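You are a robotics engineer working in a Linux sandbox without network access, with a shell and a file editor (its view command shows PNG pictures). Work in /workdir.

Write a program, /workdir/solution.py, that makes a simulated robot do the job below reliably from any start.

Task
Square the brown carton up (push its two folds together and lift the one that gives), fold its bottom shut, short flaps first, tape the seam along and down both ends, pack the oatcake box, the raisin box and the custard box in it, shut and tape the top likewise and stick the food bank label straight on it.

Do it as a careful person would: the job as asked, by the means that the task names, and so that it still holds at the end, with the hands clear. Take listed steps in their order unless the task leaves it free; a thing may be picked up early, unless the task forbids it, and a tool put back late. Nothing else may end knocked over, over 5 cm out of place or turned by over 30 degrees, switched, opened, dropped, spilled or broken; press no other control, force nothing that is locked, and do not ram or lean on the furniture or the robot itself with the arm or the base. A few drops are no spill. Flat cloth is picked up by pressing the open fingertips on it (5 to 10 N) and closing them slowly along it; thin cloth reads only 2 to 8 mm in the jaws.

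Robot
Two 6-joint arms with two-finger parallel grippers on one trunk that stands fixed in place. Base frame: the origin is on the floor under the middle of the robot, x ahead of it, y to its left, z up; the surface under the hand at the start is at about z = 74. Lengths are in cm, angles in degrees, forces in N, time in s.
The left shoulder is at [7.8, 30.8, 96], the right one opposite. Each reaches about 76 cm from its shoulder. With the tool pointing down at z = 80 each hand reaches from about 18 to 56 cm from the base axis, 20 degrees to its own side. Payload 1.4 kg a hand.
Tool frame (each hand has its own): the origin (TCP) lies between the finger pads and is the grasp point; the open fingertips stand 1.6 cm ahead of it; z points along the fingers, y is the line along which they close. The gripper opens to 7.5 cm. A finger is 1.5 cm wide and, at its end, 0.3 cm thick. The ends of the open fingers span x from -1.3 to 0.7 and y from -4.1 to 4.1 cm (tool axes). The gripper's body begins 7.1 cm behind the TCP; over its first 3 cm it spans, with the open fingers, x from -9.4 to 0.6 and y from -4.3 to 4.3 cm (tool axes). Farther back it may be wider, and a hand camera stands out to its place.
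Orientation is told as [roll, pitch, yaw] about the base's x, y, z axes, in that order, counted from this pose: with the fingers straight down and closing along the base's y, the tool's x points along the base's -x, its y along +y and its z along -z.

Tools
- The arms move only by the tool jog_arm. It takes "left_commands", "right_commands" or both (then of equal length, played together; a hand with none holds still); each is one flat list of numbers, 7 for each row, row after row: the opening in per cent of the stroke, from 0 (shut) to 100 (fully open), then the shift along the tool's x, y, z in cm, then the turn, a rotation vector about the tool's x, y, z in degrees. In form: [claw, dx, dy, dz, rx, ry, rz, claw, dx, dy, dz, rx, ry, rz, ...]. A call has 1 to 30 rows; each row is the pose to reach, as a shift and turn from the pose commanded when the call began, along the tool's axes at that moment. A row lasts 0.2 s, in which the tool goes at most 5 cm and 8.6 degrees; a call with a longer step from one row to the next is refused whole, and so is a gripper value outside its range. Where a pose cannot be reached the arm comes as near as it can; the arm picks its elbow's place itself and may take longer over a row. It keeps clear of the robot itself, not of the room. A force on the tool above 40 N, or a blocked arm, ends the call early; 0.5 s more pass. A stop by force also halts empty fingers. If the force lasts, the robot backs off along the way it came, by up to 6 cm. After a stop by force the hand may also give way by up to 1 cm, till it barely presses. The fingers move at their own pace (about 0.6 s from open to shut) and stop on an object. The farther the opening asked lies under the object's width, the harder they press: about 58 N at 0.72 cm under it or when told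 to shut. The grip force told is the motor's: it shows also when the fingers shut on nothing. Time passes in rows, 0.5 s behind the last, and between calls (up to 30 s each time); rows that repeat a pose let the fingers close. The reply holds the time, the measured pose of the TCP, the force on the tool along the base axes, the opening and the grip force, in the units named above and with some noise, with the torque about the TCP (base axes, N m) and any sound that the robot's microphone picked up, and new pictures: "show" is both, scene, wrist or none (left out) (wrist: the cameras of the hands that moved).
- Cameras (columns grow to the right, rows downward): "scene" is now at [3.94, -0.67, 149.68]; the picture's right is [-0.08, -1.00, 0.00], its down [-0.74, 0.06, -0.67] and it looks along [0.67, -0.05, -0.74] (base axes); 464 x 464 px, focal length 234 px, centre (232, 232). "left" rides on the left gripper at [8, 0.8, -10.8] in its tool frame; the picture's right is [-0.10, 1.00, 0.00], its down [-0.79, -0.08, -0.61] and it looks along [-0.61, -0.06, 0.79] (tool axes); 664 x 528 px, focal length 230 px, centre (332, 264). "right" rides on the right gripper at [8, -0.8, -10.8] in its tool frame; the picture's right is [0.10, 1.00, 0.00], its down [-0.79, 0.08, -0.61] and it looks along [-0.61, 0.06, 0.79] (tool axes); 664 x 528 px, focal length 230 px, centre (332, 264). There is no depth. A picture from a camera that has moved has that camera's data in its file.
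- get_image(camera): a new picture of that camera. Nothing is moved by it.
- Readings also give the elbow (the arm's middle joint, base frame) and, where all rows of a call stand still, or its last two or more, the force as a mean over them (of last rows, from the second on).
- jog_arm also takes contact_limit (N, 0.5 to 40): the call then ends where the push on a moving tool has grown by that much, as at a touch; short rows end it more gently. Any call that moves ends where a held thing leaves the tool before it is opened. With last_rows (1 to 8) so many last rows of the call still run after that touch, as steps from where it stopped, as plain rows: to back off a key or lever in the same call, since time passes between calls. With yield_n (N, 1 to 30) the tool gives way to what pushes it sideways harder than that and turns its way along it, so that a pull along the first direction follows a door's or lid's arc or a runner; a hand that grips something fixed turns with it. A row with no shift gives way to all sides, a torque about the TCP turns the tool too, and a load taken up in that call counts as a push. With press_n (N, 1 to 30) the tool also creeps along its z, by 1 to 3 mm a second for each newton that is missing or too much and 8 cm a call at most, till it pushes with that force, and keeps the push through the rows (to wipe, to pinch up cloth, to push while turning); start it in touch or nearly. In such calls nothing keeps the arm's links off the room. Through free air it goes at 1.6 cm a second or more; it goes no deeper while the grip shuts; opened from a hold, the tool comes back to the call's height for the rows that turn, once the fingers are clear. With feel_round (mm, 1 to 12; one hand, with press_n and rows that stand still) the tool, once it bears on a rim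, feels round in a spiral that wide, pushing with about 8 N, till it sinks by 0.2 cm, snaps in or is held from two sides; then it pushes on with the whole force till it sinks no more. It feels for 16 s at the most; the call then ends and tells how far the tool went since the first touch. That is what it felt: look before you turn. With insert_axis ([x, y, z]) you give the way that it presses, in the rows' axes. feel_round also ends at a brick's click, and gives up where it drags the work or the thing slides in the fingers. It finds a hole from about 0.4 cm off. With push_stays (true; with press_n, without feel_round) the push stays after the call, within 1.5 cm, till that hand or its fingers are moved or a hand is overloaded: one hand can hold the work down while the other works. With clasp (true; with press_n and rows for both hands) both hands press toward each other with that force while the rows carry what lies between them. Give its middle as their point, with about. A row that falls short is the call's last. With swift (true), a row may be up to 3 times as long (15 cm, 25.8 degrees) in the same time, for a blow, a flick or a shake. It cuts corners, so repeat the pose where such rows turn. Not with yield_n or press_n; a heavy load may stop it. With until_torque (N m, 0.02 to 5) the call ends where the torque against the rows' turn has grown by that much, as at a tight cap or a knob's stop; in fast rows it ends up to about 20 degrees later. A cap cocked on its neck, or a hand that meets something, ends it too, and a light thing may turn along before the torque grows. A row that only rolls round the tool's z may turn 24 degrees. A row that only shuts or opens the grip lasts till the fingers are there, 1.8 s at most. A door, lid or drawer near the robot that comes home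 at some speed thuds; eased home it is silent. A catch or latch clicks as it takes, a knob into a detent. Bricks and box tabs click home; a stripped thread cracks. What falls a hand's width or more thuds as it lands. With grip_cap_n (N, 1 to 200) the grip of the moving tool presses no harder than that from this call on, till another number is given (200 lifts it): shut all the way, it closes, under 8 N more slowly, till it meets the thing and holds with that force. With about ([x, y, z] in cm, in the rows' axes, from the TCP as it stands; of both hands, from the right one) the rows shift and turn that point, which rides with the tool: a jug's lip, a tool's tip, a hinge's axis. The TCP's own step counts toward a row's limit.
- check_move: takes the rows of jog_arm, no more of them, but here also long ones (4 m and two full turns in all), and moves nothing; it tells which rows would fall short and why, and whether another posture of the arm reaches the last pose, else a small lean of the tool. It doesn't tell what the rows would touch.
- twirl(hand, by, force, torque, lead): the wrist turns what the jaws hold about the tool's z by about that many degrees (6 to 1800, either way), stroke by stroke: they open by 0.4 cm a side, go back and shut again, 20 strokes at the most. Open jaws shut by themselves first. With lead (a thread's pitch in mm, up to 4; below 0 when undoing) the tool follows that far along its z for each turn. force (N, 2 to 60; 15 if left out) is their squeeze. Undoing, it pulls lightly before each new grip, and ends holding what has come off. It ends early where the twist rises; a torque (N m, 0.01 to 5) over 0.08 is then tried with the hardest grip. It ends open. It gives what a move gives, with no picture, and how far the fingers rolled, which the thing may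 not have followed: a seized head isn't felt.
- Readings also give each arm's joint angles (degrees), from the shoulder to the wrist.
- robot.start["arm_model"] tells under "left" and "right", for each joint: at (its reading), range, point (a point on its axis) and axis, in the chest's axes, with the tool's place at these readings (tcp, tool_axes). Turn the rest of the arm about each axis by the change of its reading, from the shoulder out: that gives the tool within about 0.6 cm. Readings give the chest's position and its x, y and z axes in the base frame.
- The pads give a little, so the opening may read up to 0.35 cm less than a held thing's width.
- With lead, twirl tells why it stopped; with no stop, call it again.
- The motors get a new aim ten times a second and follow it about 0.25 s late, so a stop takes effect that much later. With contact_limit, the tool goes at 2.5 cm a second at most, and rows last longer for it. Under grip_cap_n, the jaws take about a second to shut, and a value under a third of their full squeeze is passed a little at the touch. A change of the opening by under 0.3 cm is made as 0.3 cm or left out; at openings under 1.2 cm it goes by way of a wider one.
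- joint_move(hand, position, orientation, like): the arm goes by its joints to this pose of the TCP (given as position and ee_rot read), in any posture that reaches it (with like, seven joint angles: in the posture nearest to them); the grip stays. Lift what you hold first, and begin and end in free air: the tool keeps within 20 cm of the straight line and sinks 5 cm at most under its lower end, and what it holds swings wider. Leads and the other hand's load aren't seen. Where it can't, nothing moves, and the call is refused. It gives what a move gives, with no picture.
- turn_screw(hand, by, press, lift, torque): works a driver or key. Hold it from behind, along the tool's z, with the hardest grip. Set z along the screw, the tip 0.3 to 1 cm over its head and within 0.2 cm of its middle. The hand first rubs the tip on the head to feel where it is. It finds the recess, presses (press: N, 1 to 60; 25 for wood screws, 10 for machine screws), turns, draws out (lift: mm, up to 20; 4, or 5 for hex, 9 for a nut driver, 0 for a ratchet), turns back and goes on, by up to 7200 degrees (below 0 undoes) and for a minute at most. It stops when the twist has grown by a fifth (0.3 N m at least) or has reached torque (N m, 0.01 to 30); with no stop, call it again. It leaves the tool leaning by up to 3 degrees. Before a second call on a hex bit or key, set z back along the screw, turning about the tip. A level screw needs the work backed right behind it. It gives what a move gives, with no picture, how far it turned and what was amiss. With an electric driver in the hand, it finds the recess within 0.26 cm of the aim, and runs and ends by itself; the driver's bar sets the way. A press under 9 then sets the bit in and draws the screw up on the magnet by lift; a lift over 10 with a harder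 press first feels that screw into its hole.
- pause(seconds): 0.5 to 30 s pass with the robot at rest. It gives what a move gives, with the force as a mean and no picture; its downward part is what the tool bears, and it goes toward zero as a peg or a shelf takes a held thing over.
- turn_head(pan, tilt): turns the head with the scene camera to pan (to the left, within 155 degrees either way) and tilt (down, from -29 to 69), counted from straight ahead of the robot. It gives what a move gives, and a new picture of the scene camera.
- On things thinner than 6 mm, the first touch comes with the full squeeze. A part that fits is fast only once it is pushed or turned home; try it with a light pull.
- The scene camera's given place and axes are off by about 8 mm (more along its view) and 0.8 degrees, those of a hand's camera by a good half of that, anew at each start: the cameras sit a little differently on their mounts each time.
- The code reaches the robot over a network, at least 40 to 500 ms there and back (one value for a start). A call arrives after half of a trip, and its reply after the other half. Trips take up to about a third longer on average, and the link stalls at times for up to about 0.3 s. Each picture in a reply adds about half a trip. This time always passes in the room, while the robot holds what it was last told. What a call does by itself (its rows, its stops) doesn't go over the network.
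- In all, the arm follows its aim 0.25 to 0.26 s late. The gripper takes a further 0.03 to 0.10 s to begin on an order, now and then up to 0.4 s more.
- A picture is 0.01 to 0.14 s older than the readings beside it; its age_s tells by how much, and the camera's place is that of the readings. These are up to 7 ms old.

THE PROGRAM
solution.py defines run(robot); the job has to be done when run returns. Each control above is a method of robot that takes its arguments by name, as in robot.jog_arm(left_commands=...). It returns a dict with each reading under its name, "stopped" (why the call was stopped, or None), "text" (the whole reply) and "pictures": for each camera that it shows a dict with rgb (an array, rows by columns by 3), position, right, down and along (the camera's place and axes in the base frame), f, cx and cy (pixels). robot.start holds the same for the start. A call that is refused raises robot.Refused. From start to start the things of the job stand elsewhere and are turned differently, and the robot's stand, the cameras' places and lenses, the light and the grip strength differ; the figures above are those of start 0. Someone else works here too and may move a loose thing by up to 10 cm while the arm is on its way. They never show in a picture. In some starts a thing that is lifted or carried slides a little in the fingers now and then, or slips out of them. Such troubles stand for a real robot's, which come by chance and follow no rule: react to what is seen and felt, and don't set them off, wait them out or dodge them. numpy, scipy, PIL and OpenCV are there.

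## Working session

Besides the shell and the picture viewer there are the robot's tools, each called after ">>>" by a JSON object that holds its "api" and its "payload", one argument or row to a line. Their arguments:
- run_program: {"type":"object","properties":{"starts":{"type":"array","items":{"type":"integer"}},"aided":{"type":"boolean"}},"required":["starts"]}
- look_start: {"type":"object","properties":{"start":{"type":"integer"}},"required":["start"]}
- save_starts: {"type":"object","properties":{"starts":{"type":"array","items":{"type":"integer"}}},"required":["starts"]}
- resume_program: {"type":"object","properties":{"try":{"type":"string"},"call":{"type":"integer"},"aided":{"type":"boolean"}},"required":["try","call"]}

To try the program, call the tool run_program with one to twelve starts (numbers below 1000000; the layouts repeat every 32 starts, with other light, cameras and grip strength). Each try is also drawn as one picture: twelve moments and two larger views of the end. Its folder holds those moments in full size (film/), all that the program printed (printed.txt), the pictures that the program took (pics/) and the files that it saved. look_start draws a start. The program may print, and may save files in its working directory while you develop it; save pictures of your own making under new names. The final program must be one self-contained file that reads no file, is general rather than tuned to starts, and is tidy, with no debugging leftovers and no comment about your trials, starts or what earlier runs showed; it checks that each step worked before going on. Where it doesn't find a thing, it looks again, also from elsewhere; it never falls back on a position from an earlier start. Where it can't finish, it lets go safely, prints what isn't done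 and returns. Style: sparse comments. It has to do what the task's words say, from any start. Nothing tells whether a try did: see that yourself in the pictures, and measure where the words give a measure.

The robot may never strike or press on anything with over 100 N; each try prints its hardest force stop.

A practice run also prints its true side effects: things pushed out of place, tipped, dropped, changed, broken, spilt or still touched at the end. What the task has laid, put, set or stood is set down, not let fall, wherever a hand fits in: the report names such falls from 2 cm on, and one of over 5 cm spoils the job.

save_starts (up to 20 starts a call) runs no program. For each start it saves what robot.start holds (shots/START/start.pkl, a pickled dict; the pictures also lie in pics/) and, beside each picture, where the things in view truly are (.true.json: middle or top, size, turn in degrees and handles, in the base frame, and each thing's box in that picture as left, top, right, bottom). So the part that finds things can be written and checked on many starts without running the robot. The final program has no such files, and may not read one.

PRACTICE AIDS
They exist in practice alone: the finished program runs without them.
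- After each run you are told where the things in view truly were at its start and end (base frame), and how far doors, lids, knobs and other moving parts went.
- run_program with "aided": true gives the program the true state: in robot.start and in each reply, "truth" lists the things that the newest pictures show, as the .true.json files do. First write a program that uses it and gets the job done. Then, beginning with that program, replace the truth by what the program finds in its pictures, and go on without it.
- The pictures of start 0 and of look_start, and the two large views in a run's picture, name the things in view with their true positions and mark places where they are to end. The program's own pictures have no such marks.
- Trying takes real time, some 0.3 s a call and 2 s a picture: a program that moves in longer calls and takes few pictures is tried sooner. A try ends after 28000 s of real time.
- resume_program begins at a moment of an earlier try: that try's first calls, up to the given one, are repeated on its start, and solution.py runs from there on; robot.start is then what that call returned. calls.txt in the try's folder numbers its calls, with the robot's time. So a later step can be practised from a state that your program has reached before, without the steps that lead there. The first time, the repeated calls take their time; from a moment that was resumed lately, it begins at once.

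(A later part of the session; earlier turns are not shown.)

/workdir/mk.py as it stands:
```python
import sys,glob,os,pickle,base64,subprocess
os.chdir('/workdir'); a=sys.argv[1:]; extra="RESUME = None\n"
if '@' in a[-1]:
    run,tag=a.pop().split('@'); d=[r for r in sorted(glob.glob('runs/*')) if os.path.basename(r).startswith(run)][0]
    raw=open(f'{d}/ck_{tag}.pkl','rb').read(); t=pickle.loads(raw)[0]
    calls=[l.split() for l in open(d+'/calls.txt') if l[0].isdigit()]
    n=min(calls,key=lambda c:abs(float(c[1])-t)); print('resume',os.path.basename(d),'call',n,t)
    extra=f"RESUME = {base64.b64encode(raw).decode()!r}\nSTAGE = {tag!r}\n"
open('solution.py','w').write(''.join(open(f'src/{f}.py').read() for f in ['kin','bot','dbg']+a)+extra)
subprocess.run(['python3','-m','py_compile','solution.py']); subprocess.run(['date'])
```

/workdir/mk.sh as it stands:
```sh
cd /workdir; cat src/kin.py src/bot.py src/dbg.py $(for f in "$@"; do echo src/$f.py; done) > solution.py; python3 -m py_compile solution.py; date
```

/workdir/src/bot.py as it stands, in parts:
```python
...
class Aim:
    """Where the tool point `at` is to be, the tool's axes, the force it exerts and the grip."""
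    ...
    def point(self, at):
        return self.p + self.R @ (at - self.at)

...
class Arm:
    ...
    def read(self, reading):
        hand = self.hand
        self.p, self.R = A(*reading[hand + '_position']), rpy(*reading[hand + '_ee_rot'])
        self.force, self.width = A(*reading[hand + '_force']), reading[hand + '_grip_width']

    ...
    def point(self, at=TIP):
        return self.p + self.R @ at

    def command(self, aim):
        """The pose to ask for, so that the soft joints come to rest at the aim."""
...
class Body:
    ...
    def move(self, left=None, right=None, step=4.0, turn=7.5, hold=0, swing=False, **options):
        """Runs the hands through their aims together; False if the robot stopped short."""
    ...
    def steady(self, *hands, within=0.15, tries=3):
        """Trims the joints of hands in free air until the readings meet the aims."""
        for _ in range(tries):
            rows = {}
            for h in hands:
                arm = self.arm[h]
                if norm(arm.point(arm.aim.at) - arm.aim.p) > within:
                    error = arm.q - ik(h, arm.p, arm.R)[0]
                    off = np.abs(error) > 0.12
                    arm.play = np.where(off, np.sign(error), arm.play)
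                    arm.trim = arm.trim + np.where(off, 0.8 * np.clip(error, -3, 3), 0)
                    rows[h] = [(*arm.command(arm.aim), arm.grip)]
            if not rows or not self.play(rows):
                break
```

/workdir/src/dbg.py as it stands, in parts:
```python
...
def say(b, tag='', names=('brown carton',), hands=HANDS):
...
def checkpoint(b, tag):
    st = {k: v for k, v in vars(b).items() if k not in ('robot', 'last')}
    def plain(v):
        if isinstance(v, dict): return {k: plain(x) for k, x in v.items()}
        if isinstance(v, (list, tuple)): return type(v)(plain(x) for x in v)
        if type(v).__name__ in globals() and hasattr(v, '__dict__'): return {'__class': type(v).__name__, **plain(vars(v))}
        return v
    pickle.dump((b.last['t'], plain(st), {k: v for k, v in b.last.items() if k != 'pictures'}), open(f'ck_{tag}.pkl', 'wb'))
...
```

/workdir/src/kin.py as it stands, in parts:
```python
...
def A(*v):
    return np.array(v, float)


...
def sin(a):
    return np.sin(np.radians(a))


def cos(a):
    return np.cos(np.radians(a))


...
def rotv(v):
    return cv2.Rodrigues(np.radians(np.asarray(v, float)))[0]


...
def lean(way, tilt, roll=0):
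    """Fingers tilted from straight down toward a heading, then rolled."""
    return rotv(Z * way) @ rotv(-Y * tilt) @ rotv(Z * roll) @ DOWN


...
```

```bash
cd /workdir; cat dry.py; cat v.py; cat > src/exp8.py <<'EOF'
def run(robot):
    b = Body(robot)
    cx, cy = 47.0, -7.5
    ex = cx - 12.6
    RL = lean(0, 45, ROLL)
    at = A(-0.1, -4.0 * np.sign(RL[2, 1]), 1.6)
    RR = rotv([33, 0, 0]) @ lean(0, 10)
    L = lambda x, z, f=(0, 0, 0): Aim((x, cy - 1.5, z), RL, at, f=f, grip=100)
    R = lambda y, z, f=(0, 0, 0): Aim((ex + 1.5, y, z), RR, f=f, grip=0)
    yr = cy - 26.35
    b.move(L(ex - 2, 82), R(yr - 2, 84), swing=True); say(b, 'over')
    b.move(L(ex - 2, 73.0), R(yr - 2, 73.5), step=1, show='both'); say(b, 'down')
    zl, zr = b.left.point(at)[2], b.right.point()[2]
    b.move(L(ex - 2, zl + 0.75), R(yr - 2, zr + 0.3), step=1); say(b, 'up')
    b.steady('left', within=0.08); say(b, 'steady')
    b.move(L(ex + 1.5, zl + 0.75), step=0.5, show='wrist'); say(b, 'in')
    x = b.left.point(at)[0]
    b.move(L(x, zl + 0.3, (1, 0, -15)), step=0.5, show='wrist'); say(b, 'pin')
    checkpoint(b, 'pin')
    b.move(right=R(yr + 1.2, zr + 0.3), step=0.6); say(b, 'touch')
    y = b.right.point()[1]
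    b.move(right=R(y, zr + 0.3, (0, 6, 0)), step=0.6); say(b, 'push')
    y = b.right.point()[1]
    for th in (5, 10, 15, 20):
        b.move(right=R(y + 15 * (1 - cos(th)), zr + 15 * sin(th), (0, 6, 1.5)), step=0.6, show='both' if th == 20 else 'none'); say(b, th)
    b.move(right=R(y - 3, zr + 15 * sin(th)), step=1); say(b, 'off')
    b.move(L(x - 3, 77), step=1, show='scene'); say(b, 'off')
ROLL = -90
EOF
python3 mk.py exp8; python3 dry.py 3 | grep -E "MARGIN|UNREACH"; sed -i 's/ROLL = -90/ROLL = 90/' src/exp8.py; python3 mk.py exp8; python3 dry.py 3 | grep -E "MARGIN|UNREACH"
```

```text
import sys,pickle,json,os,base64,importlib.util,numpy as np
os.chdir('/workdir/tmp')
spec=importlib.util.spec_from_file_location('sol','/workdir/solution.py'); S=importlib.util.module_from_spec(spec); spec.loader.exec_module(S)
class Mock:
    class Refused(Exception): pass
    def __init__(s,n):
        s.start=pickle.load(open(f'/workdir/shots/{n}/start.pkl','rb'))
        T={}
        for c in ['scene','left','right']:
            for t in json.load(open(f'/workdir/shots/{n}/pics/000_{c}.true.json'))['things']: T[t['name']]=t
        s.start['truth']=list(T.values())
        s.r=dict(s.start)
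        if S.RESUME:
            _,st,last=pickle.loads(base64.b64decode(S.RESUME)); s.start=dict(s.start,**last); s.r=dict(s.start)
            for h in S.HANDS: p,R=st['arm'][h]['sent']; s.r[h+'_position']=list(p); s.r[h+'_ee_rot']=list(S.to_rpy(R))
        s.r['text']='t: 0'
    def jog_arm(s,**k):
        s.r=dict(s.r); n=0
        for h in ('left','right'):
            rows=k.get(h+'_commands')
            if rows:
                a=np.array(rows).reshape(-1,7); n=len(a); p=np.array(s.r[h+'_position']); R=S.rpy(*s.r[h+'_ee_rot'])
                s.r[h+'_position']=list(p+R@a[-1,1:4]); s.r[h+'_ee_rot']=list(S.to_rpy(R@S.rotv(a[-1,4:])))
        s.r['t']=round(s.r['t']+n*.2+.7,1)
        return s.r
    def __getattr__(s,k): return lambda **kw: s.r
_cmd=S.Arm.command; worst={}
def cmd(s,aim):
    q,m=aim.joints(s.hand)
    if m<worst.get(s.hand,(3,))[0]: worst[s.hand]=(m,aim.p.round(1),q.round())
    return _cmd(s,aim)
S.Arm.command=cmd
_p=S._play
def p2(s,rows,**k):
    for h,w in worst.items(): print('MARGIN',h,round(w[0],1),w[1],w[2],'t',s.last['t'])
    worst.clear(); return _p(s,rows,**k)
S._play=p2
m=Mock(int(sys.argv[1])); S.run(m); print('MARGIN end t',m.r['t'])
import sys,glob,os; sys.path.insert(0,'/workdir/tmp')
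from PIL import Image, ImageDraw
# usage: v.py run cols pic[:x0,y0,x1,y1[:scale]] ...   (run = number or 'L')
runs=sorted(glob.glob('/workdir/runs/*'))
ims=[]
def rd(a): return runs[-1] if a=='L' else [r for r in runs if os.path.basename(r).startswith(a)][0]
d=rd(sys.argv[1]); cols=int(sys.argv[2])
for a in sys.argv[3:]:
    p=a.split(':')
    for f in sorted(glob.glob(f'{d}/pics/{p[0]}*.png') or glob.glob(f'{d}/{p[0]}*.png')):
        im=Image.open(f).convert('RGB')
        if len(p)>1 and p[1]: im=im.crop(tuple(map(int,p[1].split(','))))
        if len(p)>2: k=float(p[2]); im=im.resize((int(im.width*k),int(im.height*k)),Image.LANCZOS)
        ImageDraw.Draw(im).text((3,3),os.path.basename(f)[:-4],fill=(255,255,0)); ims.append(im)
w=max(i.width for i in ims);h=max(i.height for i in ims)
M=Image.new('RGB',(w*min(cols,len(ims)),h*((len(ims)+cols-1)//cols)))
for k,im in enumerate(ims): M.paste(im,((k%cols)*w,(k//cols)*h))
M.save('/workdir/tmp/m.png'); print(M.size)
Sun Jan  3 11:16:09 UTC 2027
MARGIN end t 27.0
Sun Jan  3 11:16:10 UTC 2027
UNREACHABLE left [32.4 -9.  82. ] [ 65.  29. 110.  18. 130. 146.] -28.2
MARGIN left -28.2 [32.4 -9.  82. ] [ 65.  29. 110.  18. 130. 146.] t 0.0
UNREACHABLE left [32.4 -9.  73. ] [ 65.  43. 113.   1. 130. 146.] -28.2
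MARGIN left -28.2 [32.4 -9.  81.2] [ 65.  30. 111.  16. 130. 146.] t 3.7
UNREACHABLE left [32.4 -9.  72.2] [ 65.  44. 113.  -0. 130. 146.] -28.2
MARGIN left -28.2 [32.4 -9.  72.2] [ 65.  44. 113.  -0. 130. 146.] t 6.6
UNREACHABLE left [32.4 -9.  72.2] [ 65.  44. 113.  -0. 130. 146.] -28.2
MARGIN left -28.2 [32.4 -9.  72.2] [ 65.  44. 113.  -0. 130. 146.] t 7.5
UNREACHABLE left [32.4 -9.  72.2] [ 65.  44. 113.  -0. 130. 146.] -28.2
MARGIN left -28.2 [32.4 -9.  72.2] [ 65.  44. 113.  -0. 130. 146.] t 8.4
UNREACHABLE left [32.4 -9.  72.2] [ 65.  44. 113.  -0. 130. 146.] -28.2
MARGIN left -28.2 [32.4 -9.  72.2] [ 65.  44. 113.  -0. 130. 146.] t 9.3
UNREACHABLE left [35.9 -9.  72.2] [ 60.  46. 109.  -2. 128. 141.] -22.9
MARGIN left -27.4 [32.9 -9.  72.2] [ 64.  44. 113.  -1. 129. 145.] t 10.2
UNREACHABLE left [35.4 -9.  71.7] [ 61.  47. 110.  -3. 128. 142.] -23.6
MARGIN left -23.6 [35.4 -9.  71.7] [ 61.  47. 110.  -3. 128. 142.] t 12.3
UNREACHABLE left [32.4 -9.  77. ] [ 65.  36. 113.   8. 130. 146.] -28.2
MARGIN left -28.2 [32.4 -9.  77. ] [ 65.  36. 113.   8. 130. 146.] t 24.9
MARGIN end t 27.0
```

```bash
cd /workdir; sed -i 's/ROLL = 90/ROLL = -90/' src/exp8.py; python3 mk.py exp8
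```

```text
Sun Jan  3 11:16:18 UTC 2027
```

>>> {"api": "run_program", "payload": {
  "starts": [3],
  "aided": true
}}

```text
start 3: the program ran to its end; ended at 29 s after 16 calls; force stops 0; side effects: none; picture: runs/023_start3/film.png
truly, at the start (base frame, cm): brown carton middle [47.0, -7.5, 74.2], turned -90.0 degrees; oatcake box middle [34.4, 17.0, 76.0], turned 64.0 degrees; brown carton inside top [42.5, -7.5, 81.8], turned -90.0 degrees; raisin box middle [47.7, 17.2, 75.8], turned 84.0 degrees; custard box middle [58.7, 15.9, 76.1], turned -134.0 degrees; food bank label middle [69.0, 5.0, 81.5], turned -90.0 degrees; brown carton front bottom flap middle [38.1, -7.5, 74.2], turned to 0.0 degrees (shut 90.0, open 0.0); brown carton back bottom flap middle [38.1, -22.5, 75.1], turned to 0.0 degrees (shut 90.0, open 0.0); brown carton left bottom flap middle [38.5, -4.0, 74.8], turned to 0.0 degrees (shut 90.0, open 0.0); brown carton back wall middle [47.0, -22.5, 75.1], turned to 178.0 degrees (shut 90.0, open 0.0); brown carton left wall middle [47.0, -4.0, 74.8], turned to 2.0 degrees (shut 90.0, open 0.0); brown carton front top flap middle [55.9, -7.5, 74.2], turned to 0.0 degrees (shut 90.0, open 0.0); brown carton left top flap middle [55.5, -4.0, 74.8], turned to 0.0 degrees (shut 90.0, open 0.0); brown carton back top flap middle [55.9, -22.5, 75.1], turned to 0.0 degrees (shut 90.0, open 0.0); red tape gun middle [53.4, -44.6, 76.9], turned 10.0 degrees
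truly, at the end (base frame, cm): oatcake box middle [34.4, 17.0, 76.0], turned 64.0 degrees; brown carton inside top [42.9, -7.3, 81.9], turned -90.0 degrees; raisin box middle [47.7, 17.2, 75.8], turned 84.0 degrees; custard box middle [58.7, 15.9, 76.1], turned -134.0 degrees; food bank label middle [69.0, 5.0, 81.5], turned -90.0 degrees; brown carton front bottom flap middle [38.5, -7.3, 74.2], turned to -0.1 degrees (shut 90.0, open 0.0); brown carton left bottom flap middle [38.8, -3.8, 74.8], turned to 0.5 degrees (shut 90.0, open 0.0); brown carton right bottom flap middle [39.0, -25.8, 74.5], turned to 0.6 degrees (shut 90.0, open 0.0); brown carton back bottom flap middle [38.6, -22.3, 75.1], turned to -0.7 degrees (shut 90.0, open 0.0); brown carton left wall middle [47.3, -3.8, 74.8], turned to 2.0 degrees (shut 90.0, open 0.0); brown carton back wall middle [47.5, -22.3, 75.1], turned to 178.0 degrees (shut 90.0, open 0.0); red tape gun middle [53.4, -44.6, 76.9], turned 10.0 degrees; brown carton left top flap middle [55.8, -3.7, 74.8], turned to 0.0 degrees (shut 90.0, open 0.0); brown carton front top flap middle [56.2, -7.2, 74.2], turned to 0.3 degrees (shut 90.0, open 0.0); brown carton back top flap middle [56.3, -22.2, 75.1], turned to 0.0 degrees (shut 90.0, open 0.0); label feeder middle [71.6, 5.0, 77.7], turned -90.0 degrees
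truly, parts that move: brown carton front bottom flap turns from 90 (shut) to 0 (open) degrees: 0 at the start, -2.6 to 0 on the way, -0.1 at the end; brown carton back bottom flap turns from 90 (shut) to 0 (open) degrees: 0 at the start, -4.5 to 0 on the way, -0.7 at the end; brown carton left bottom flap turns from 90 (shut) to 0 (open) degrees: 0 at the start, 0 to 3 on the way, 0.5 at the end; brown carton back wall turns from 90 (shut) to 0 (open) degrees: 178 at the start, 178 to 178 on the way, 178 at the end; brown carton left wall turns from 90 (shut) to 0 (open) degrees: 2 at the start, 2 to 2 on the way, 2 at the end; brown carton front top flap turns from 90 (shut) to 0 (open) degrees: 0 at the start, 0 to 0.3 on the way, 0.3 at the end; brown carton left top flap turns from 90 (shut) to 0 (open) degrees: 0 at the start, 0 to 0 on the way, 0 at the end; brown carton back top flap turns from 90 (shut) to 0 (open) degrees: 0 at the start, 0 to 0 on the way, 0 at the end
[over] t4 L[32.3 -9. 82.2] e[-0.1 -0.  0.2] F[-1 2 0] R[ 35.8 -35.9 84. ] e[-0.1 -0. -0. ] F[1 0 2] bw=178 lw=2 |brown [47.0, -7.5, 74.2] y-90 t0
[down] t7 L[32.4 -9.2 74.6] e[-0. -0.2 1.6] F[-2 1 6] R[ 35.9 -36.  74.4] e[ 0. -0.1 0.9] F[-2 -1 9] bw=178 lw=2
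[up] t8 L[32.1 -8.4 74.8] e[-0.3 0.6 -0.5] F[ 1 2 -2] R[ 35.5 -35.7 74.6] e[-0.4 0.1 -0.1] F[ 0 1 -1] bw=178 lw=2
[steady] t11 L[32.3 -9.2 75.3] e[-0.1 -0.2 -0. ] F[-1 6 2] R[ 35.5 -35.7 74.6] e[-0.4 0.1 -0.1] F[ 0 0 -1] bw=178 lw=2
[in] t14 L[35.9 -9.2 75.6] e[-0. -0.2 0.3] F[-2 4 1] R[ 35.5 -35.7 74.6] e[-0.4 0.1 -0.1] F[ 0 0 -2] bw=178 lw=2
[pin] t16 L[35.6 -9.1 75.2] e[-0.3 -0.1 0.4] F[-4 3 17] R[ 35.5 -35.7 74.6] e[-0.4 0.1 -0.1] F[-1 1 -1] bw=178 lbf=1 lw=2
[touch] t18 L[35.6 -9.1 75.2] e[-0.3 -0.1 0.4] F[-4 2 18] R[ 35.8 -33.2 74.4] e[-0.1 -0.5 -0.3] F[ 1 -5 -1] bw=178 lbf=1 lw=2
[push] t19 L[35.6 -9.1 75.2] e[-0.3 -0.1 0.4] F[-3 3 18] R[ 35.7 -33.  74.6] e[-0.2 0.2 -0.1] F[-2 -3 0] bbf=-1 bw=178 lbf=1 lw=2 rbf=1
[5] t20 L[35.6 -9.1 75.2] e[-0.3 -0.1 0.4] F[-4 2 19] R[ 35.8 -32.9 75.2] e[-0.1 0. -0.4] F[-1 -6 -4] bbf=-4 bw=178 fbf=-3 lbf=3 lw=2 rbf=5
[10] t22 L[35.8 -9. 75.2] e[-0.1 0.  0.4] F[-4 3 18] R[ 35.7 -31.4 77.3] e[-0.2 1.4 0.3] F[ 2 -3 -3] bbf=-1 bw=178 lbf=1 lw=2 rbf=1
[15] t23 L[35.8 -9. 75.2] e[-0.1 0.  0.4] F[-3 2 18] R[ 35.1 -29.8 79.4] e[-0.8 2.7 1.2] F[ 1 -2 -2] bbf=-1 bw=178 lbf=1 lw=2 rbf=1
[20] t24 L[35.8 -9. 75.2] e[-0.1 0.  0.4] F[-2 3 16] R[ 35. -29.4 80.6] e[-0.9 2.7 1.1] F[ 1 -1 -2] bbf=-1 bw=178 lbf=1 lw=2 rbf=1 rw=2
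[off] t26 L[35.8 -9. 75.2] e[-0.1 0.  0.4] F[-4 2 17] R[ 35.8 -36.  79.5] e[-0.1 -0. -0. ] F[-5 5 1] bbf=-1 bw=178 lbf=1 lw=2 rbf=1 rw=2
[off] t28 L[32.7 -8.9 76.6] e[-0.2 0.1 -0.4] F[1 2 0] R[ 35.8 -36.  79.5] e[-0.1 -0.  0. ] F[-2 3 0] bbf=-1 bw=178 lw=2 rbf=1 rw=2
```

```bash
cd /workdir; ls runs/023_start3/pics; python3 v.py L 3 '*_left:132,150,532,450:1.3' '*_right:132,150,532,450:1.3' '*_scene:150,180,400,370:2'
```

```text
000_left.json
000_left.png
000_right.json
000_right.png
000_scene.json
000_scene.png
002_left.json
002_left.png
002_right.json
002_right.png
002_scene.json
002_scene.png
007_left.json
007_left.png
009_left.json
009_left.png
016_right.json
016_right.png
016_scene.json
016_scene.png
018_scene.json
018_scene.png
(1560, 1560)
```

View /workdir/tmp/m.png

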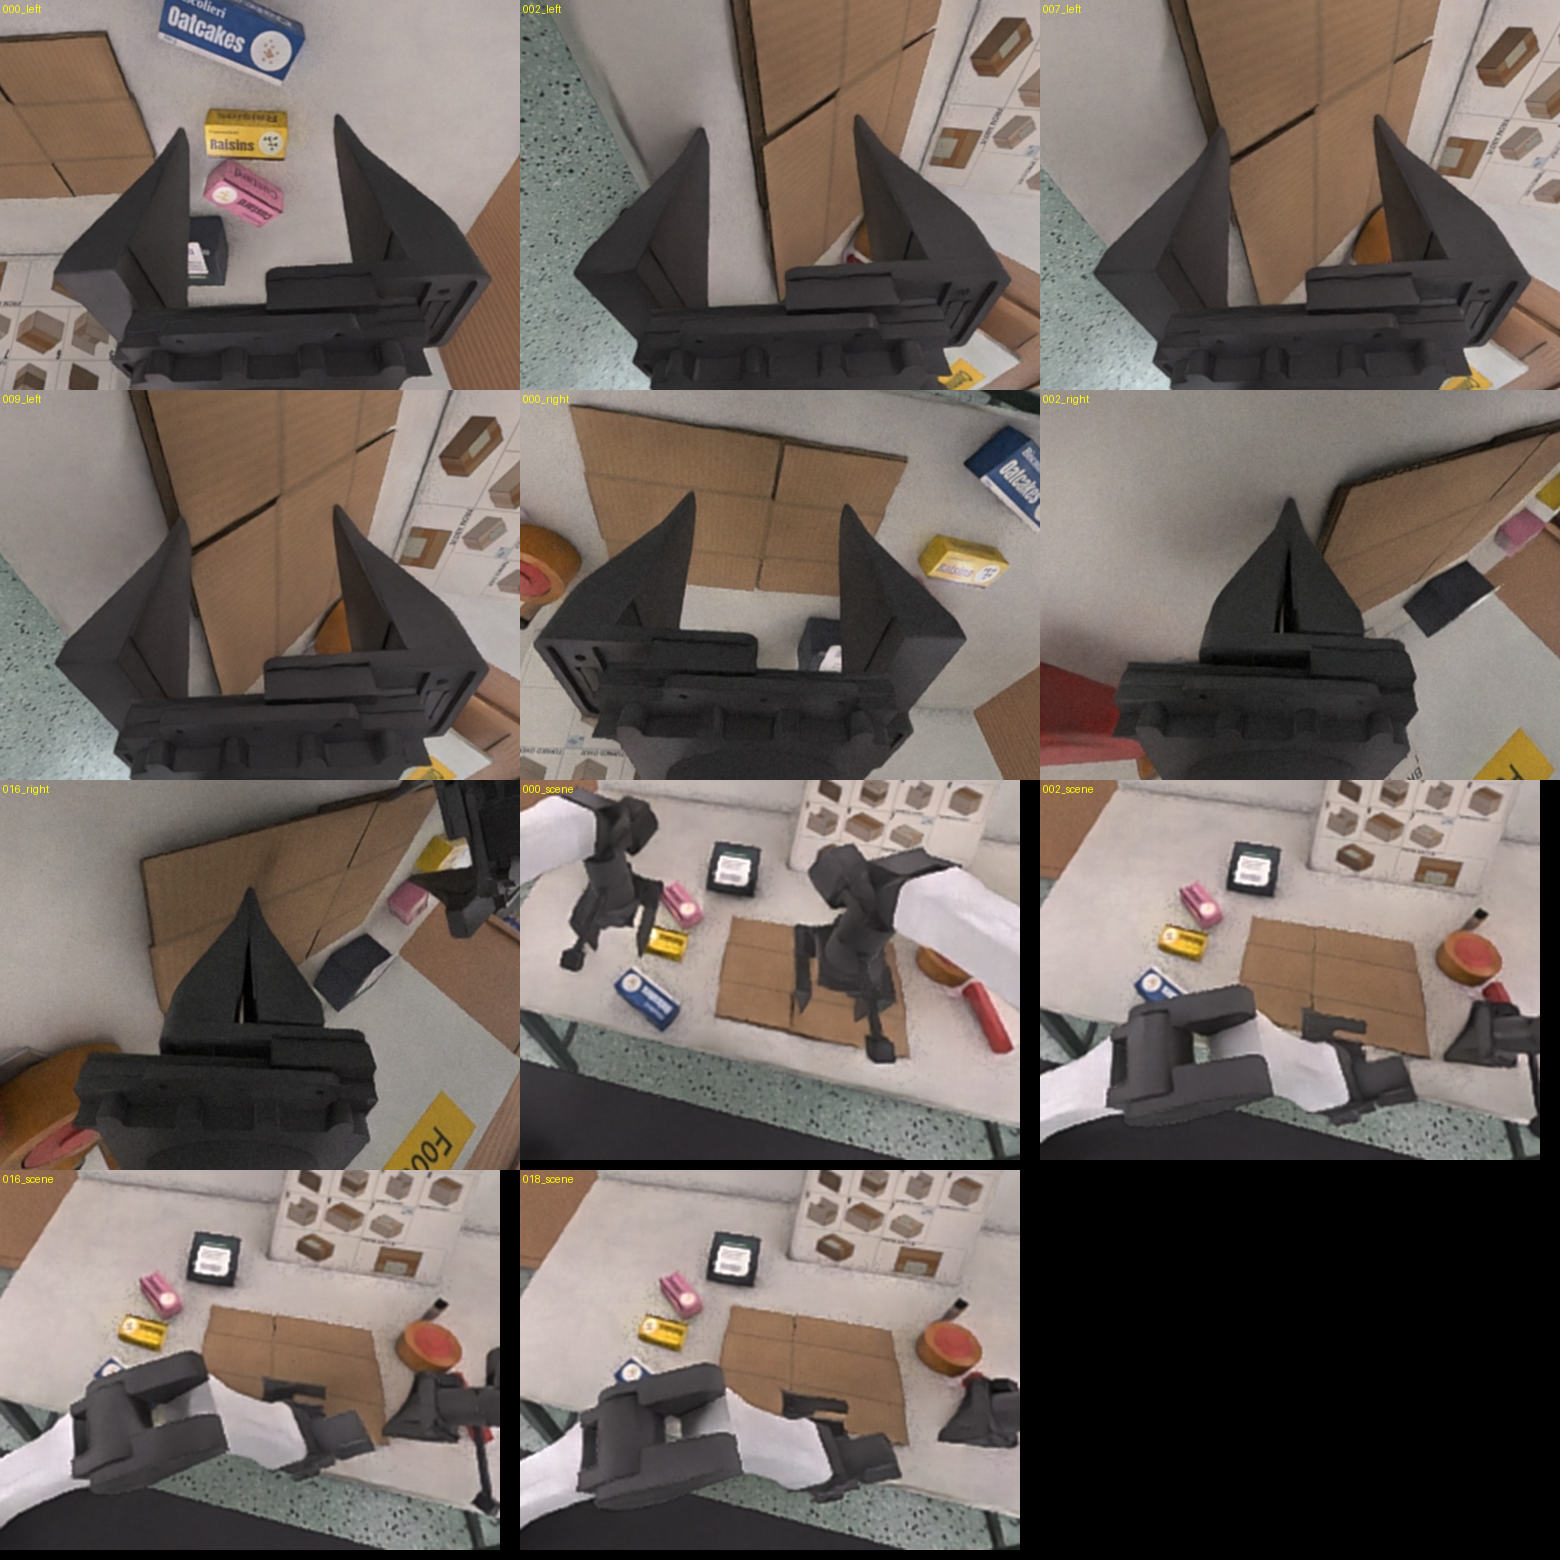

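```bash
cd /workdir; python3 - <<'EOF'
s=open('src/bot.py').read()
old=s[s.index("                    off = np.abs(error) > 0.12"):s.index("                    rows[h] = [(*arm.command(arm.aim), arm.grip)]")]
new='''                    off = np.abs(error) > 0.1
                    arm.trim = arm.trim + np.where(off & (arm.play * error > 0), np.clip(error, -3, 3), 0)
                    arm.play = np.where(off, np.sign(error), arm.play)
'''
open('src/bot.py','w').write(s.replace(old,new))
EOF
cat > src/exp9.py <<'EOF'
def run(robot):
    b = Body(robot)
    cx, cy = 47.0, -7.5
    ex = cx - 12.6
    RL = lean(0, 45, -90)
    at = A(-0.1, -4.0 * np.sign(RL[2, 1]), 1.6)
    RR = rotv([33, 0, 0]) @ lean(0, 10)
    L = lambda x, z, f=(0, 0, 0): Aim((x, cy - 1.5, z), RL, at, f=f, grip=100)
    R = lambda y, z, f=(0, 0, 0): Aim((ex + 1.5, y, z), RR, f=f, grip=0)
    H = lambda z, f=(0, 0, 0): Aim((cx, cy - 17, z), lean(0, 10), f=f, grip=0)
    yr = cy - 26.35
    b.move(L(ex - 1.5, 82), H(84), swing=True); say(b, 'over')
    b.move(L(ex - 1.5, 73.6), H(74.5), step=1); say(b, 'down')
    zl, zh = b.left.point(at)[2], b.right.point()[2]
    b.move(L(ex - 1.5, zl), H(zh, (0, 0, -12)), step=1); say(b, 'hold')
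    b.move(L(ex + 1.5, zl), step=0.5, show='wrist'); say(b, 'edge')
    x0 = b.left.point(at)[0]
    for dz in (0.5, 0.75, 0.3):
        b.move(L(x0 - 1.2, zl + dz), step=1); say(b, 'up')
        b.move(L(x0 - 0.4, zl + dz), step=0.5); say(b, 'near')
        b.steady('left', within=0.12); say(b, 'steady')
        b.move(L(x0 + 2.0, zl + dz), step=0.5, show='wrist'); say(b, 'in')
        x = b.left.point(at)[0]
        if 0.3 < x - x0 < 1.5: break
    b.move(L(x, zl + 0.3, (2, 0, -20)), step=0.5, show='wrist'); say(b, 'pin')
    b.move(right=[H(zh), H(80), R(yr - 2, 80)]); b.move(right=R(yr - 2, 73.5), step=1); say(b, 'down')
    zr = b.right.point()[2]
    b.move(right=[R(yr - 2, zr + 0.3), R(yr + 1.2, zr + 0.3)], step=0.6); say(b, 'touch')
    y = b.right.point()[1]
    b.__dict__.update(v=(x, y, zl, zr)); checkpoint(b, 'pin')
    b.move(right=R(y, zr + 0.3, (0, 12, 0)), step=0.6); say(b, 'push')
    y = b.right.point()[1]
    for th in (5, 10, 15, 20):
        b.move(right=R(y + 15 * (1 - cos(th)), zr + 15 * sin(th), (0, 12, 1.5)), step=0.6, show='both' if th == 20 else 'none'); say(b, th)
    b.move(right=R(y - 3, zr + 15 * sin(th)), step=1); say(b, 'off')
    b.move(L(x - 3, 77), step=1, show='scene'); say(b, 'off')
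EOF
python3 mk.py exp9; python3 dry.py 3 | grep -E "MARGIN|UNREACH"
```

```text
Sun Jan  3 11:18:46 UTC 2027
MARGIN end t 52.9
```

>>> {"api": "run_program", "payload": {
  "starts": [3],
  "aided": true
}}

```text
start 3: the program ran to its end; ended at 38 s after 19 calls; force stops 0; side effects: none; picture: runs/024_start3/film.png
truly, at the start (base frame, cm): brown carton middle [47.0, -7.5, 74.2], turned -90.0 degrees; oatcake box middle [34.4, 17.0, 76.0], turned 64.0 degrees; brown carton inside top [42.5, -7.5, 81.8], turned -90.0 degrees; raisin box middle [47.7, 17.2, 75.8], turned 84.0 degrees; custard box middle [58.7, 15.9, 76.1], turned -134.0 degrees; food bank label middle [69.0, 5.0, 81.5], turned -90.0 degrees; brown carton front bottom flap middle [38.1, -7.5, 74.2], turned to 0.0 degrees (shut 90.0, open 0.0); brown carton back bottom flap middle [38.1, -22.5, 75.1], turned to 0.0 degrees (shut 90.0, open 0.0); brown carton left bottom flap middle [38.5, -4.0, 74.8], turned to 0.0 degrees (shut 90.0, open 0.0); brown carton back wall middle [47.0, -22.5, 75.1], turned to 178.0 degrees (shut 90.0, open 0.0); brown carton left wall middle [47.0, -4.0, 74.8], turned to 2.0 degrees (shut 90.0, open 0.0); brown carton front top flap middle [55.9, -7.5, 74.2], turned to 0.0 degrees (shut 90.0, open 0.0); brown carton left top flap middle [55.5, -4.0, 74.8], turned to 0.0 degrees (shut 90.0, open 0.0); brown carton back top flap middle [55.9, -22.5, 75.1], turned to 0.0 degrees (shut 90.0, open 0.0); red tape gun middle [53.4, -44.6, 76.9], turned 10.0 degrees
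truly, at the end (base frame, cm): oatcake box middle [34.4, 17.0, 76.0], turned 64.0 degrees; brown carton inside top [42.6, -5.9, 81.9], turned -91.0 degrees; raisin box middle [47.7, 17.2, 75.8], turned 84.0 degrees; custard box middle [58.7, 15.9, 76.1], turned -134.0 degrees; food bank label middle [69.0, 5.0, 81.5], turned -90.0 degrees; brown carton front bottom flap middle [38.1, -5.9, 74.2], turned to -0.0 degrees (shut 90.0, open 0.0); brown carton left bottom flap middle [38.6, -2.3, 74.9], turned to 0.3 degrees (shut 90.0, open 0.0); brown carton right bottom flap middle [38.3, -24.4, 74.6], turned to 1.0 degrees (shut 90.0, open 0.0); brown carton back bottom flap middle [38.0, -20.8, 75.4], turned to -1.1 degrees (shut 90.0, open 0.0); brown carton left wall middle [47.1, -2.4, 75.0], turned to 2.9 degrees (shut 90.0, open 0.0); brown carton back wall middle [46.9, -20.9, 75.3], turned to 177.1 degrees (shut 90.0, open 0.0); red tape gun middle [53.4, -44.6, 76.9], turned 10.0 degrees; brown carton front top flap middle [55.9, -6.1, 74.2], turned to 0.0 degrees (shut 90.0, open 0.0); brown carton left top flap middle [55.6, -2.5, 74.9], turned to 0.0 degrees (shut 90.0, open 0.0); brown carton back top flap middle [55.7, -21.0, 75.3], turned to 0.0 degrees (shut 90.0, open 0.0); label feeder middle [71.6, 5.0, 77.7], turned -90.0 degrees
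truly, parts that move: brown carton front bottom flap turns from 90 (shut) to 0 (open) degrees: 0 at the start, -0.1 to 0.2 on the way, -0 at the end; brown carton back bottom flap turns from 90 (shut) to 0 (open) degrees: 0 at the start, -4.9 to 0 on the way, -1.1 at the end; brown carton left bottom flap turns from 90 (shut) to 0 (open) degrees: 0 at the start, -2 to 1.1 on the way, 0.3 at the end; brown carton back wall turns from 90 (shut) to 0 (open) degrees: 178 at the start, 159 to 178 on the way, 177.1 at the end; brown carton left wall turns from 90 (shut) to 0 (open) degrees: 2 at the start, 2 to 21 on the way, 2.9 at the end; brown carton front top flap turns from 90 (shut) to 0 (open) degrees: 0 at the start, 0 to 0 on the way, 0 at the end; brown carton left top flap turns from 90 (shut) to 0 (open) degrees: 0 at the start, 0 to 0 on the way, 0 at the end; brown carton back top flap turns from 90 (shut) to 0 (open) degrees: 0 at the start, 0 to 0 on the way, 0 at the end
[over] t4 L[32.8 -9. 82.1] e[-0.1 -0.  0.1] F[-2 6 1] R[ 47. -24.6 84.1] e[-0. -0.1 0.1] F[-6 -1 0] bw=178 lw=2 |brown [47.0, -7.5, 74.2] y-90 t0
[down] t6 L[32.8 -9.1 74.6] e[-0.1 -0.1 1. ] F[-2 1 5] R[ 47. -24.6 74.9] e[ 0. -0.1 0.4] F[1 1 5] bw=178 lw=2 |brown [47.0, -7.5, 74.6] y-90 t2
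[hold] t8 L[32.8 -9.1 74.7] e[-0.1 -0.1 0.1] F[ 0 -3 -2] R[ 47. -24.7 74.9] e[-0. -0.2 -0.1] F[-2 0 9] bw=178 lw=2 |brown [47.0, -7.5, 74.6] y-90 t2
[edge] t10 L[35.2 -9.2 74.5] e[-0.7 -0.2 -0.1] F[-5 6 3] R[ 47. -24.7 74.9] e[-0. -0.2 -0.1] F[-1 0 8] bw=178 lw=2
[up] t12 L[34.1 -8.8 74.6] e[ 0.1 0.2 -0.5] F[ 1 -2 -1] R[ 47. -24.7 74.9] e[-0. -0.2 -0.1] F[-1 0 10] bw=178 lw=2
[near] t13 L[35. -9. 74.9] e[ 0.1 -0. -0.2] F[-2 2 0] R[ 47. -24.7 74.9] e[-0. -0.2 -0.1] F[-2 0 8] bw=178 lw=2
[steady] t14 L[34.8 -9. 75. ] e[-0.1 0. -0. ] F[ 0 3 -2] R[ 47. -24.7 74.9] e[-0. -0.2 -0.1] F[0 2 8] bw=178 lw=2
[in] t15 L[36.3 -9.2 75.1] e[-0.9 -0.2 0.1] F[-5 5 2] R[ 47. -24.7 74.9] e[ 0. -0.2 -0.1] F[-1 1 9] bw=178 lbf=-2 lw=2
[pin] t18 L[36. -9.1 74.5] e[-0.3 -0.1 -0.4] F[ 0 -2 19] R[ 47.1 -24.7 75.1] e[ 0.1 -0.2 0.1] F[ 0 0 12] bw=178 lbf=-2 lw=2
[down] t24 L[36. -9.1 74.5] e[-0.3 -0.1 -0.4] F[ 0 -2 19] R[ 35.9 -36.  74.4] e[-0. -0.1 0.9] F[-2 -1 8] bw=178 lbf=-2 lw=2
[touch] t26 L[36. -9.1 74.5] e[-0.3 -0.1 -0.4] F[-1 -2 19] R[ 35.8 -33.  74.4] e[-0.1 -0.4 -0.3] F[ 2 -5 -2] bw=178 lbf=-2 lw=2
[push] t28 L[36.1 -8.7 74.5] e[-0.2 0.3 -0.4] F[-2 1 20] R[ 35.7 -32.2 75. ] e[-0.2 0.9 0.4] F[-2 -5 1] bw=176 lbf=-1 lw=4
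[5] t29 L[36.1 -7.8 74.5] e[-0.2 1.2 -0.4] F[-1 2 18] R[ 35.6 -31.  76.2] e[-0.3 1.1 0.5] F[ 2 -13  0] bbf=-1 bw=171 lbf=-1 lw=9
[10] t30 L[36.1 -7.7 74.5] e[-0.2 1.3 -0.4] F[-1 2 18] R[ 35.6 -30.7 77.4] e[-0.3 1.2 0.4] F[ 0 -10 -1] bbf=-1 bw=167 lbf=-1 lw=13
[15] t32 L[36.1 -7.7 74.5] e[-0.2 1.3 -0.4] F[-1 0 19] R[ 35.7 -30.3 79. ] e[-0.2 1.4 0.8] F[ 0 -10 -1] bbf=-1 bw=160 lbf=-1 lw=20
[20] t33 L[36.1 -7.6 74.5] e[-0.2 1.4 -0.4] F[-1 2 18] R[ 35.7 -29.9 79.8] e[-0.2 1.3 0.3] F[ 1 -11 -4] bbf=-5 bw=159 lbf=1 lw=21 rbf=6
[off] t35 L[36.1 -7.7 74.5] e[-0.2 1.3 -0.4] F[-1 1 18] R[ 35.8 -35.1 79.5] e[-0.1 0. -0. ] F[-3 2 0] bbf=-1 bw=177 lw=3 rbf=1
[off] t38 L[33. -8.3 76.3] e[-0.3 0.7 -0.7] F[ 0 -1 -2] R[ 35.7 -35.2 79.4] e[-0.2 -0. -0.1] F[-3 2 0] bbf=-1 bw=177 lw=3 rbf=1
```

```bash
cd /workdir; cat > src/exp10.py <<'EOF'
def run(robot):
    b = Body(robot)
    cx, cy = 47.0, -7.5
    ex = cx - 12.6
    RL = lean(0, 50, -90)
    at = A(-0.1, -0.3 * np.sign(RL[2, 1]), 1.6)
    RR = rotv([48, 0, 0]) @ lean(0, 5)
    L = lambda x, z, f=(0, 0, 0): Aim((x, cy - 1.5, z), RL, at, f=f, grip=0)
    R = lambda y, z, f=(0, 0, 0): Aim((ex + 2.5, y, z), RR, f=f, grip=0)
    H = lambda z, f=(0, 0, 0): Aim((cx + 1, cy - 9.5, z), lean(0, 10), f=f, grip=0)
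    yr = cy - 26.35
    b.move(L(ex - 1.5, 82), H(84), swing=True); say(b, 'over')
    b.move(L(ex - 1.5, 73.6), H(74.8), step=1); say(b, 'down')
    zl, zh = b.left.point(at)[2], b.right.point()[2]
    b.move(L(ex - 1.5, zl), H(zh, (0, 0, -12)), step=1); say(b, 'hold')
    b.move(L(ex + 1.5, zl), step=0.5, show='wrist'); say(b, 'edge')
    x0 = b.left.point(at)[0]
    b.move(L(x0 + 3, zl), step=0.5, show='wrist'); say(b, 'edge2')
    for dz in (0.3, 0.55, 0.15):
        b.move([L(x0 - 1.2, zl + dz + 0.4), L(x0 - 0.4, zl + dz)], step=0.5); say(b, 'near')
        b.steady('left', within=0.12); say(b, 'steady')
        b.move(L(x0 + 2.5, zl + dz), step=0.5, show='wrist'); say(b, 'in')
        x = b.left.point(at)[0]
        if 0.3 < x - x0 < 1.8: break
    b.move(L(x, zl + 0.3, (4, 0, -20)), step=0.5, show='wrist'); say(b, 'pin')
    b.move(right=[H(zh), H(80), R(yr - 2, 80)]); b.move(right=R(yr - 2, 73.7), step=1); say(b, 'down')
    zr = b.right.point()[2]
    b.move(right=[R(yr - 2, zr + 0.3), R(yr + 1.5, zr + 0.3)], step=0.6); say(b, 'touch')
    y = b.right.point()[1]
    b.__dict__.update(v=(x, y, zl, zr)); checkpoint(b, 'pin')
    for th in (3, 10, 20, 30, 45, 60):
        if not b.move(right=R(y + 15 * (1 - cos(th)), zr + 15 * sin(th), (0, 6, 1)), step=0.8, show='both' if th == 60 else 'none'): break
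        say(b, th)
    b.move(right=[R(y + 15 * (1 - cos(t)) - 1, zr + 15 * sin(t)) for t in (45, 30, 15)] + [R(y - 4, zr + 3)], step=1.5); say(b, 'off')
    b.move(L(x - 3, 77), step=1, show='scene'); say(b, 'off')
EOF
python3 mk.py exp10; python3 dry.py 3 | grep -E "MARGIN|UNREACH"
```

```text
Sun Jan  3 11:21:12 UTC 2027
MARGIN end t 59.2
```

>>> {"api": "run_program", "payload": {
  "starts": [3],
  "aided": true
}}

```text
start 3: the program ran to its end; ended at 61 s after 31 calls; force stops 0; side effects: none; picture: runs/025_start3/film.png
truly, at the start (base frame, cm): brown carton middle [47.0, -7.5, 74.2], turned -90.0 degrees; oatcake box middle [34.4, 17.0, 76.0], turned 64.0 degrees; brown carton inside top [42.5, -7.5, 81.8], turned -90.0 degrees; raisin box middle [47.7, 17.2, 75.8], turned 84.0 degrees; custard box middle [58.7, 15.9, 76.1], turned -134.0 degrees; food bank label middle [69.0, 5.0, 81.5], turned -90.0 degrees; brown carton front bottom flap middle [38.1, -7.5, 74.2], turned to 0.0 degrees (shut 90.0, open 0.0); brown carton back bottom flap middle [38.1, -22.5, 75.1], turned to 0.0 degrees (shut 90.0, open 0.0); brown carton left bottom flap middle [38.5, -4.0, 74.8], turned to 0.0 degrees (shut 90.0, open 0.0); brown carton back wall middle [47.0, -22.5, 75.1], turned to 178.0 degrees (shut 90.0, open 0.0); brown carton left wall middle [47.0, -4.0, 74.8], turned to 2.0 degrees (shut 90.0, open 0.0); brown carton front top flap middle [55.9, -7.5, 74.2], turned to 0.0 degrees (shut 90.0, open 0.0); brown carton left top flap middle [55.5, -4.0, 74.8], turned to 0.0 degrees (shut 90.0, open 0.0); brown carton back top flap middle [55.9, -22.5, 75.1], turned to 0.0 degrees (shut 90.0, open 0.0); red tape gun middle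 [53.4, -44.6, 76.9], turned 10.0 degrees
truly, at the end (base frame, cm): brown carton middle [50.3, -8.1, 74.2], turned -94.0 degrees; oatcake box middle [34.4, 17.0, 76.0], turned 64.0 degrees; brown carton inside top [45.9, -7.8, 81.9], turned -94.0 degrees; raisin box middle [47.7, 17.2, 75.8], turned 84.0 degrees; custard box middle [58.7, 15.9, 76.1], turned -134.0 degrees; food bank label middle [69.0, 5.0, 81.5], turned -90.0 degrees; brown carton front bottom flap middle [41.5, -7.5, 74.2], turned to -0.0 degrees (shut 90.0, open 0.0); brown carton left bottom flap middle [42.1, -3.6, 77.1], turned to -0.1 degrees (shut 90.0, open 0.0); brown carton right bottom flap middle [40.6, -25.6, 76.8], turned to 1.1 degrees (shut 90.0, open 0.0); brown carton back bottom flap middle [40.5, -21.6, 79.7], turned to -1.3 degrees (shut 90.0, open 0.0); brown carton left wall middle [50.6, -4.2, 77.1], turned to 19.7 degrees (shut 90.0, open 0.0); brown carton right wall middle [49.1, -26.2, 76.7], turned to 19.7 degrees (shut 90.0, open 0.0); red tape gun middle [53.4, -44.6, 76.9], turned 10.0 degrees; brown carton back wall middle [49.4, -22.2, 79.6], turned to 160.3 degrees (shut 90.0, open 0.0); brown carton front top flap middle [59.2, -8.8, 74.2], turned to 0.0 degrees (shut 90.0, open 0.0); brown carton left top flap middle [59.1, -4.7, 77.1], turned to 0.0 degrees (shut 90.0, open 0.0)
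truly, parts that move: brown carton front bottom flap turns from 90 (shut) to 0 (open) degrees: 0 at the start, 0 to 1.5 on the way, -0 at the end; brown carton back bottom flap turns from 90 (shut) to 0 (open) degrees: 0 at the start, -2 to 0 on the way, -1.3 at the end; brown carton left bottom flap turns from 90 (shut) to 0 (open) degrees: 0 at the start, -0.1 to 0 on the way, -0.1 at the end; brown carton back wall turns from 90 (shut) to 0 (open) degrees: 178 at the start, 116.4 to 178 on the way, 160.3 at the end; brown carton left wall turns from 90 (shut) to 0 (open) degrees: 2 at the start, 2 to 63.6 on the way, 19.7 at the end; brown carton front top flap turns from 90 (shut) to 0 (open) degrees: 0 at the start, 0 to 0 on the way, 0 at the end; brown carton left top flap turns from 90 (shut) to 0 (open) degrees: 0 at the start, 0 to 0 on the way, 0 at the end; brown carton back top flap turns from 90 (shut) to 0 (open) degrees: 0 at the start, 0 to 0 on the way, 0 at the end
3] R[ 48.1 -17.2 77. ] e[0. 0. 0.] F[-2 0 1] bw=178 lw=2
[near] t15 L[35.2 -9.2 74.5] e[-0.1 -0.2 -0.4] F[-2 5 2] R[ 48.1 -17.2 77. ] e[0. 0. 0.] F[-1 0 2] bw=178 lw=2
[steady] t18 L[35.4 -8.6 74.5] e[ 0.  0.4 -0.4] F[ 0 -2 -2] R[ 48.1 -17.2 77. ] e[0. 0. 0.] F[0 0 1] bw=178 lw=2
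[in] t20 L[38.5 -8.9 75.3] e[0.2 0.1 0.4] F[-1 4 3] R[ 48.1 -17.2 77. ] e[0. 0. 0.] F[-1 0 1] bw=178 lw=2
[near] t23 L[35.6 -8.9 75.1] e[0.2 0.1 0. ] F[-1 3 0] R[ 48.1 -17.2 77. ] e[0. 0. 0.] F[0 0 1] bw=178 lw=2
[steady] t25 L[35.3 -9. 75.2] e[-0. -0. 0.] F[0 4 2] R[ 48.1 -17.2 77. ] e[0. 0. 0.] F[-1 1 0] bw=178 lw=2
[in] t26 L[38.5 -9. 75.4] e[0.2 0. 0.3] F[-2 6 2] R[ 48.1 -17.2 77. ] e[0. 0. 0.] F[0 0 1] bw=178 lw=2
[near] t29 L[35.6 -9.2 74.8] e[ 0.3 -0.2 0.1] F[ 0 -4 0] R[ 48.1 -17.2 77. ] e[0. 0. 0.] F[0 0 2] bw=178 lw=2
[steady] t32 L[35.4 -9.2 74.6] e[ 0. -0.2 -0.1] F[-2 5 3] R[ 48.1 -17.2 77. ] e[0. 0. 0.] F[0 1 1] bw=178 lw=2
[in] t34 L[38.5 -9.1 75. ] e[ 0.3 -0.1 0.3] F[-3 7 3] R[ 48.1 -17.2 77. ] e[0. 0. 0.] F[-1 1 1] bw=178 lw=2
[pin] t37 L[38.5 -9. 74.3] e[-0.  0. -0.6] F[-7 5 20] R[ 48.1 -17.2 77. ] e[0. 0. 0.] F[0 0 1] bw=178 lw=2
[down] t42 L[38.5 -9. 74.3] e[ 0.  0. -0.6] F[-5 3 19] R[ 36.5 -36.2 74.7] e[-0.4 -0.3 1. ] F[-4 1 7] bw=178 lw=2
[touch] t45 L[38.5 -9. 74.3] e[ 0.  0. -0.6] F[-6 2 19] R[ 36.9 -33.2 74.7] e[ 0. -0.9 -0.3] F[ 2 -5 2] bw=178 lw=2
[3] t46 L[38.5 -8.9 74.3] e[ 0.  0.1 -0.6] F[-5 3 20] R[ 36.6 -32.9 75.7] e[-0.3 0.3 0.3] F[-1 -1 -1] bw=176 lw=4
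[10] t47 L[38.5 -8.9 74.3] e[ 0.  0.1 -0.6] F[-5 2 19] R[ 36.4 -32.6 76.9] e[-0.5 0.4 -0.4] F[ 3 -6 -4] bbf=-2 bw=172 lw=8
[20] t49 L[38.5 -8.9 74.3] e[ 0.  0.1 -0.6] F[-5 3 18] R[ 36.4 -32.  79.4] e[-0.5 0.3 -0.4] F[ 4 -8 -4] bbf=-2 bw=162 lw=18
[30] t50 L[38.5 -8.9 74.3] e[ 0.  0.1 -0.6] F[-5 2 20] R[ 36.5 -30.8 82. ] e[-0.4 0.4 -0.2] F[ 2 -6 -1] bbf=-2 bw=151 lw=29
[45] t52 L[38.5 -8.9 74.3] e[ 0.  0.1 -0.6] F[-5 2 19] R[ 36.5 -27.8 85.6] e[-0.4 1.  0.4] F[ 3 -8 -2] bbf=-2 bw=133 fbf=1 lw=47
[60] t54 L[38.5 -8.9 74.3] e[ 0.  0.1 -0.6] F[-6 3 20] R[ 36.6 -24.4 88. ] e[-0.3 1.3 0.3] F[ 4 -5 -1] bbf=-2 bw=116 fbf=2 lw=64 rbf=1 rw=64 |brown [50.3, -8.1, 74.3] y-94 t2
[off] t58 L[38.5 -8.9 74.3] e[ 0.  0.1 -0.6] F[-4 4 19] R[ 36.5 -37.4 77.3] e[-0.4 -0.2 -0.4] F[-3 4 2] bbf=-1 bw=160 lw=20 rbf=1 rw=20 |brown [50.3, -8.1, 74.2] y-94 t0
[off] t60 L[35.4 -8.4 76.2] e[-0.2 0.6 -0.8] F[ 1 -3 -3] R[ 36.5 -37.4 77.3] e[-0.4 -0.2 -0.4] F[-2 3 2] bbf=-1 bw=160 lw=20 rbf=1 rw=20 |brown [50.3, -8.1, 74.2] y-94 t0
```

```bash
cd /workdir; head -12 runs/025_start3/printed.txt; python3 v.py L 2 '*_scene:100,130,420,400:2'
```

```text
   ! left hand out of reach, approached as far as the arm can: row 11 (row 11: the arm would meet the other arm; short by 1.0 cm and 3.0 degrees)
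[over] t3 L[37.4 1.2 86.2] e[0. 0. 0.] F[0 0 1] R[ 43. -15.2 88.9] e[0. 0. 0.] F[-5 -2 0] bw=178 lw=2 |brown [47.0, -7.5, 74.2] y-90 t0
   ! left hand out of reach, approached as far as the arm can: row 16 (row 16: the arm would meet the robot's body; short by 0.4 cm and 1.0 degrees)
[down] t7 L[32.7 -8.5 75.8] e[0. 0. 0.] F[-1 6 3] R[ 48.2 -17.2 77.2] e[0. 0. 0.] F[-5 -1 2] bw=178 lw=2 |brown [47.0, -7.5, 74.2] y-90 t0
   ! left hand out of reach, approached as far as the arm can: row 1 (row 1: the arm would meet the robot's body; short by 0.3 cm and 1.0 degrees)
   ! the left wrist leant on something, up to 6 N
[hold] t8 L[32.7 -8.6 75.8] e[0. 0. 0.] F[0 4 3] R[ 48.1 -17.2 77. ] e[0. 0. 0.] F[-1 0 0] bw=178 lw=2 |brown [47.0, -7.5, 74.2] y-90 t0
[edge] t10 L[35.8 -9.3 74.6] e[-0.1 -0.3 0.1] F[-2 4 3] R[ 48.1 -17.2 77. ] e[0. 0. 0.] F[1 1 2] bw=178 lw=2
[edge2] t12 L[38.6 -9.3 74.7] e[-0.2 -0.3 0.1] F[-3 4 3] R[ 48.1 -17.2 77. ] e[0. 0. 0.] F[-2 0 1] bw=178 lw=2
[near] t15 L[35.2 -9.2 74.5] e[-0.1 -0.2 -0.4] F[-2 5 2] R[ 48.1 -17.2 77. ] e[0. 0. 0.] F[-1 0 2] bw=178 lw=2
[steady] t18 L[35.4 -8.6 74.5] e[ 0.  0.4 -0.4] F[ 0 -2 -2] R[ 48.1 -17.2 77. ] e[0. 0. 0.] F[0 0 1] bw=178 lw=2
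[in] t20 L[38.5 -8.9 75.3] e[0.2 0.1 0.4] F[-1 4 3] R[ 48.1 -17.2 77. ] e[0. 0. 0.] F[-1 0 1] bw=178 lw=2
(1280, 1080)
```

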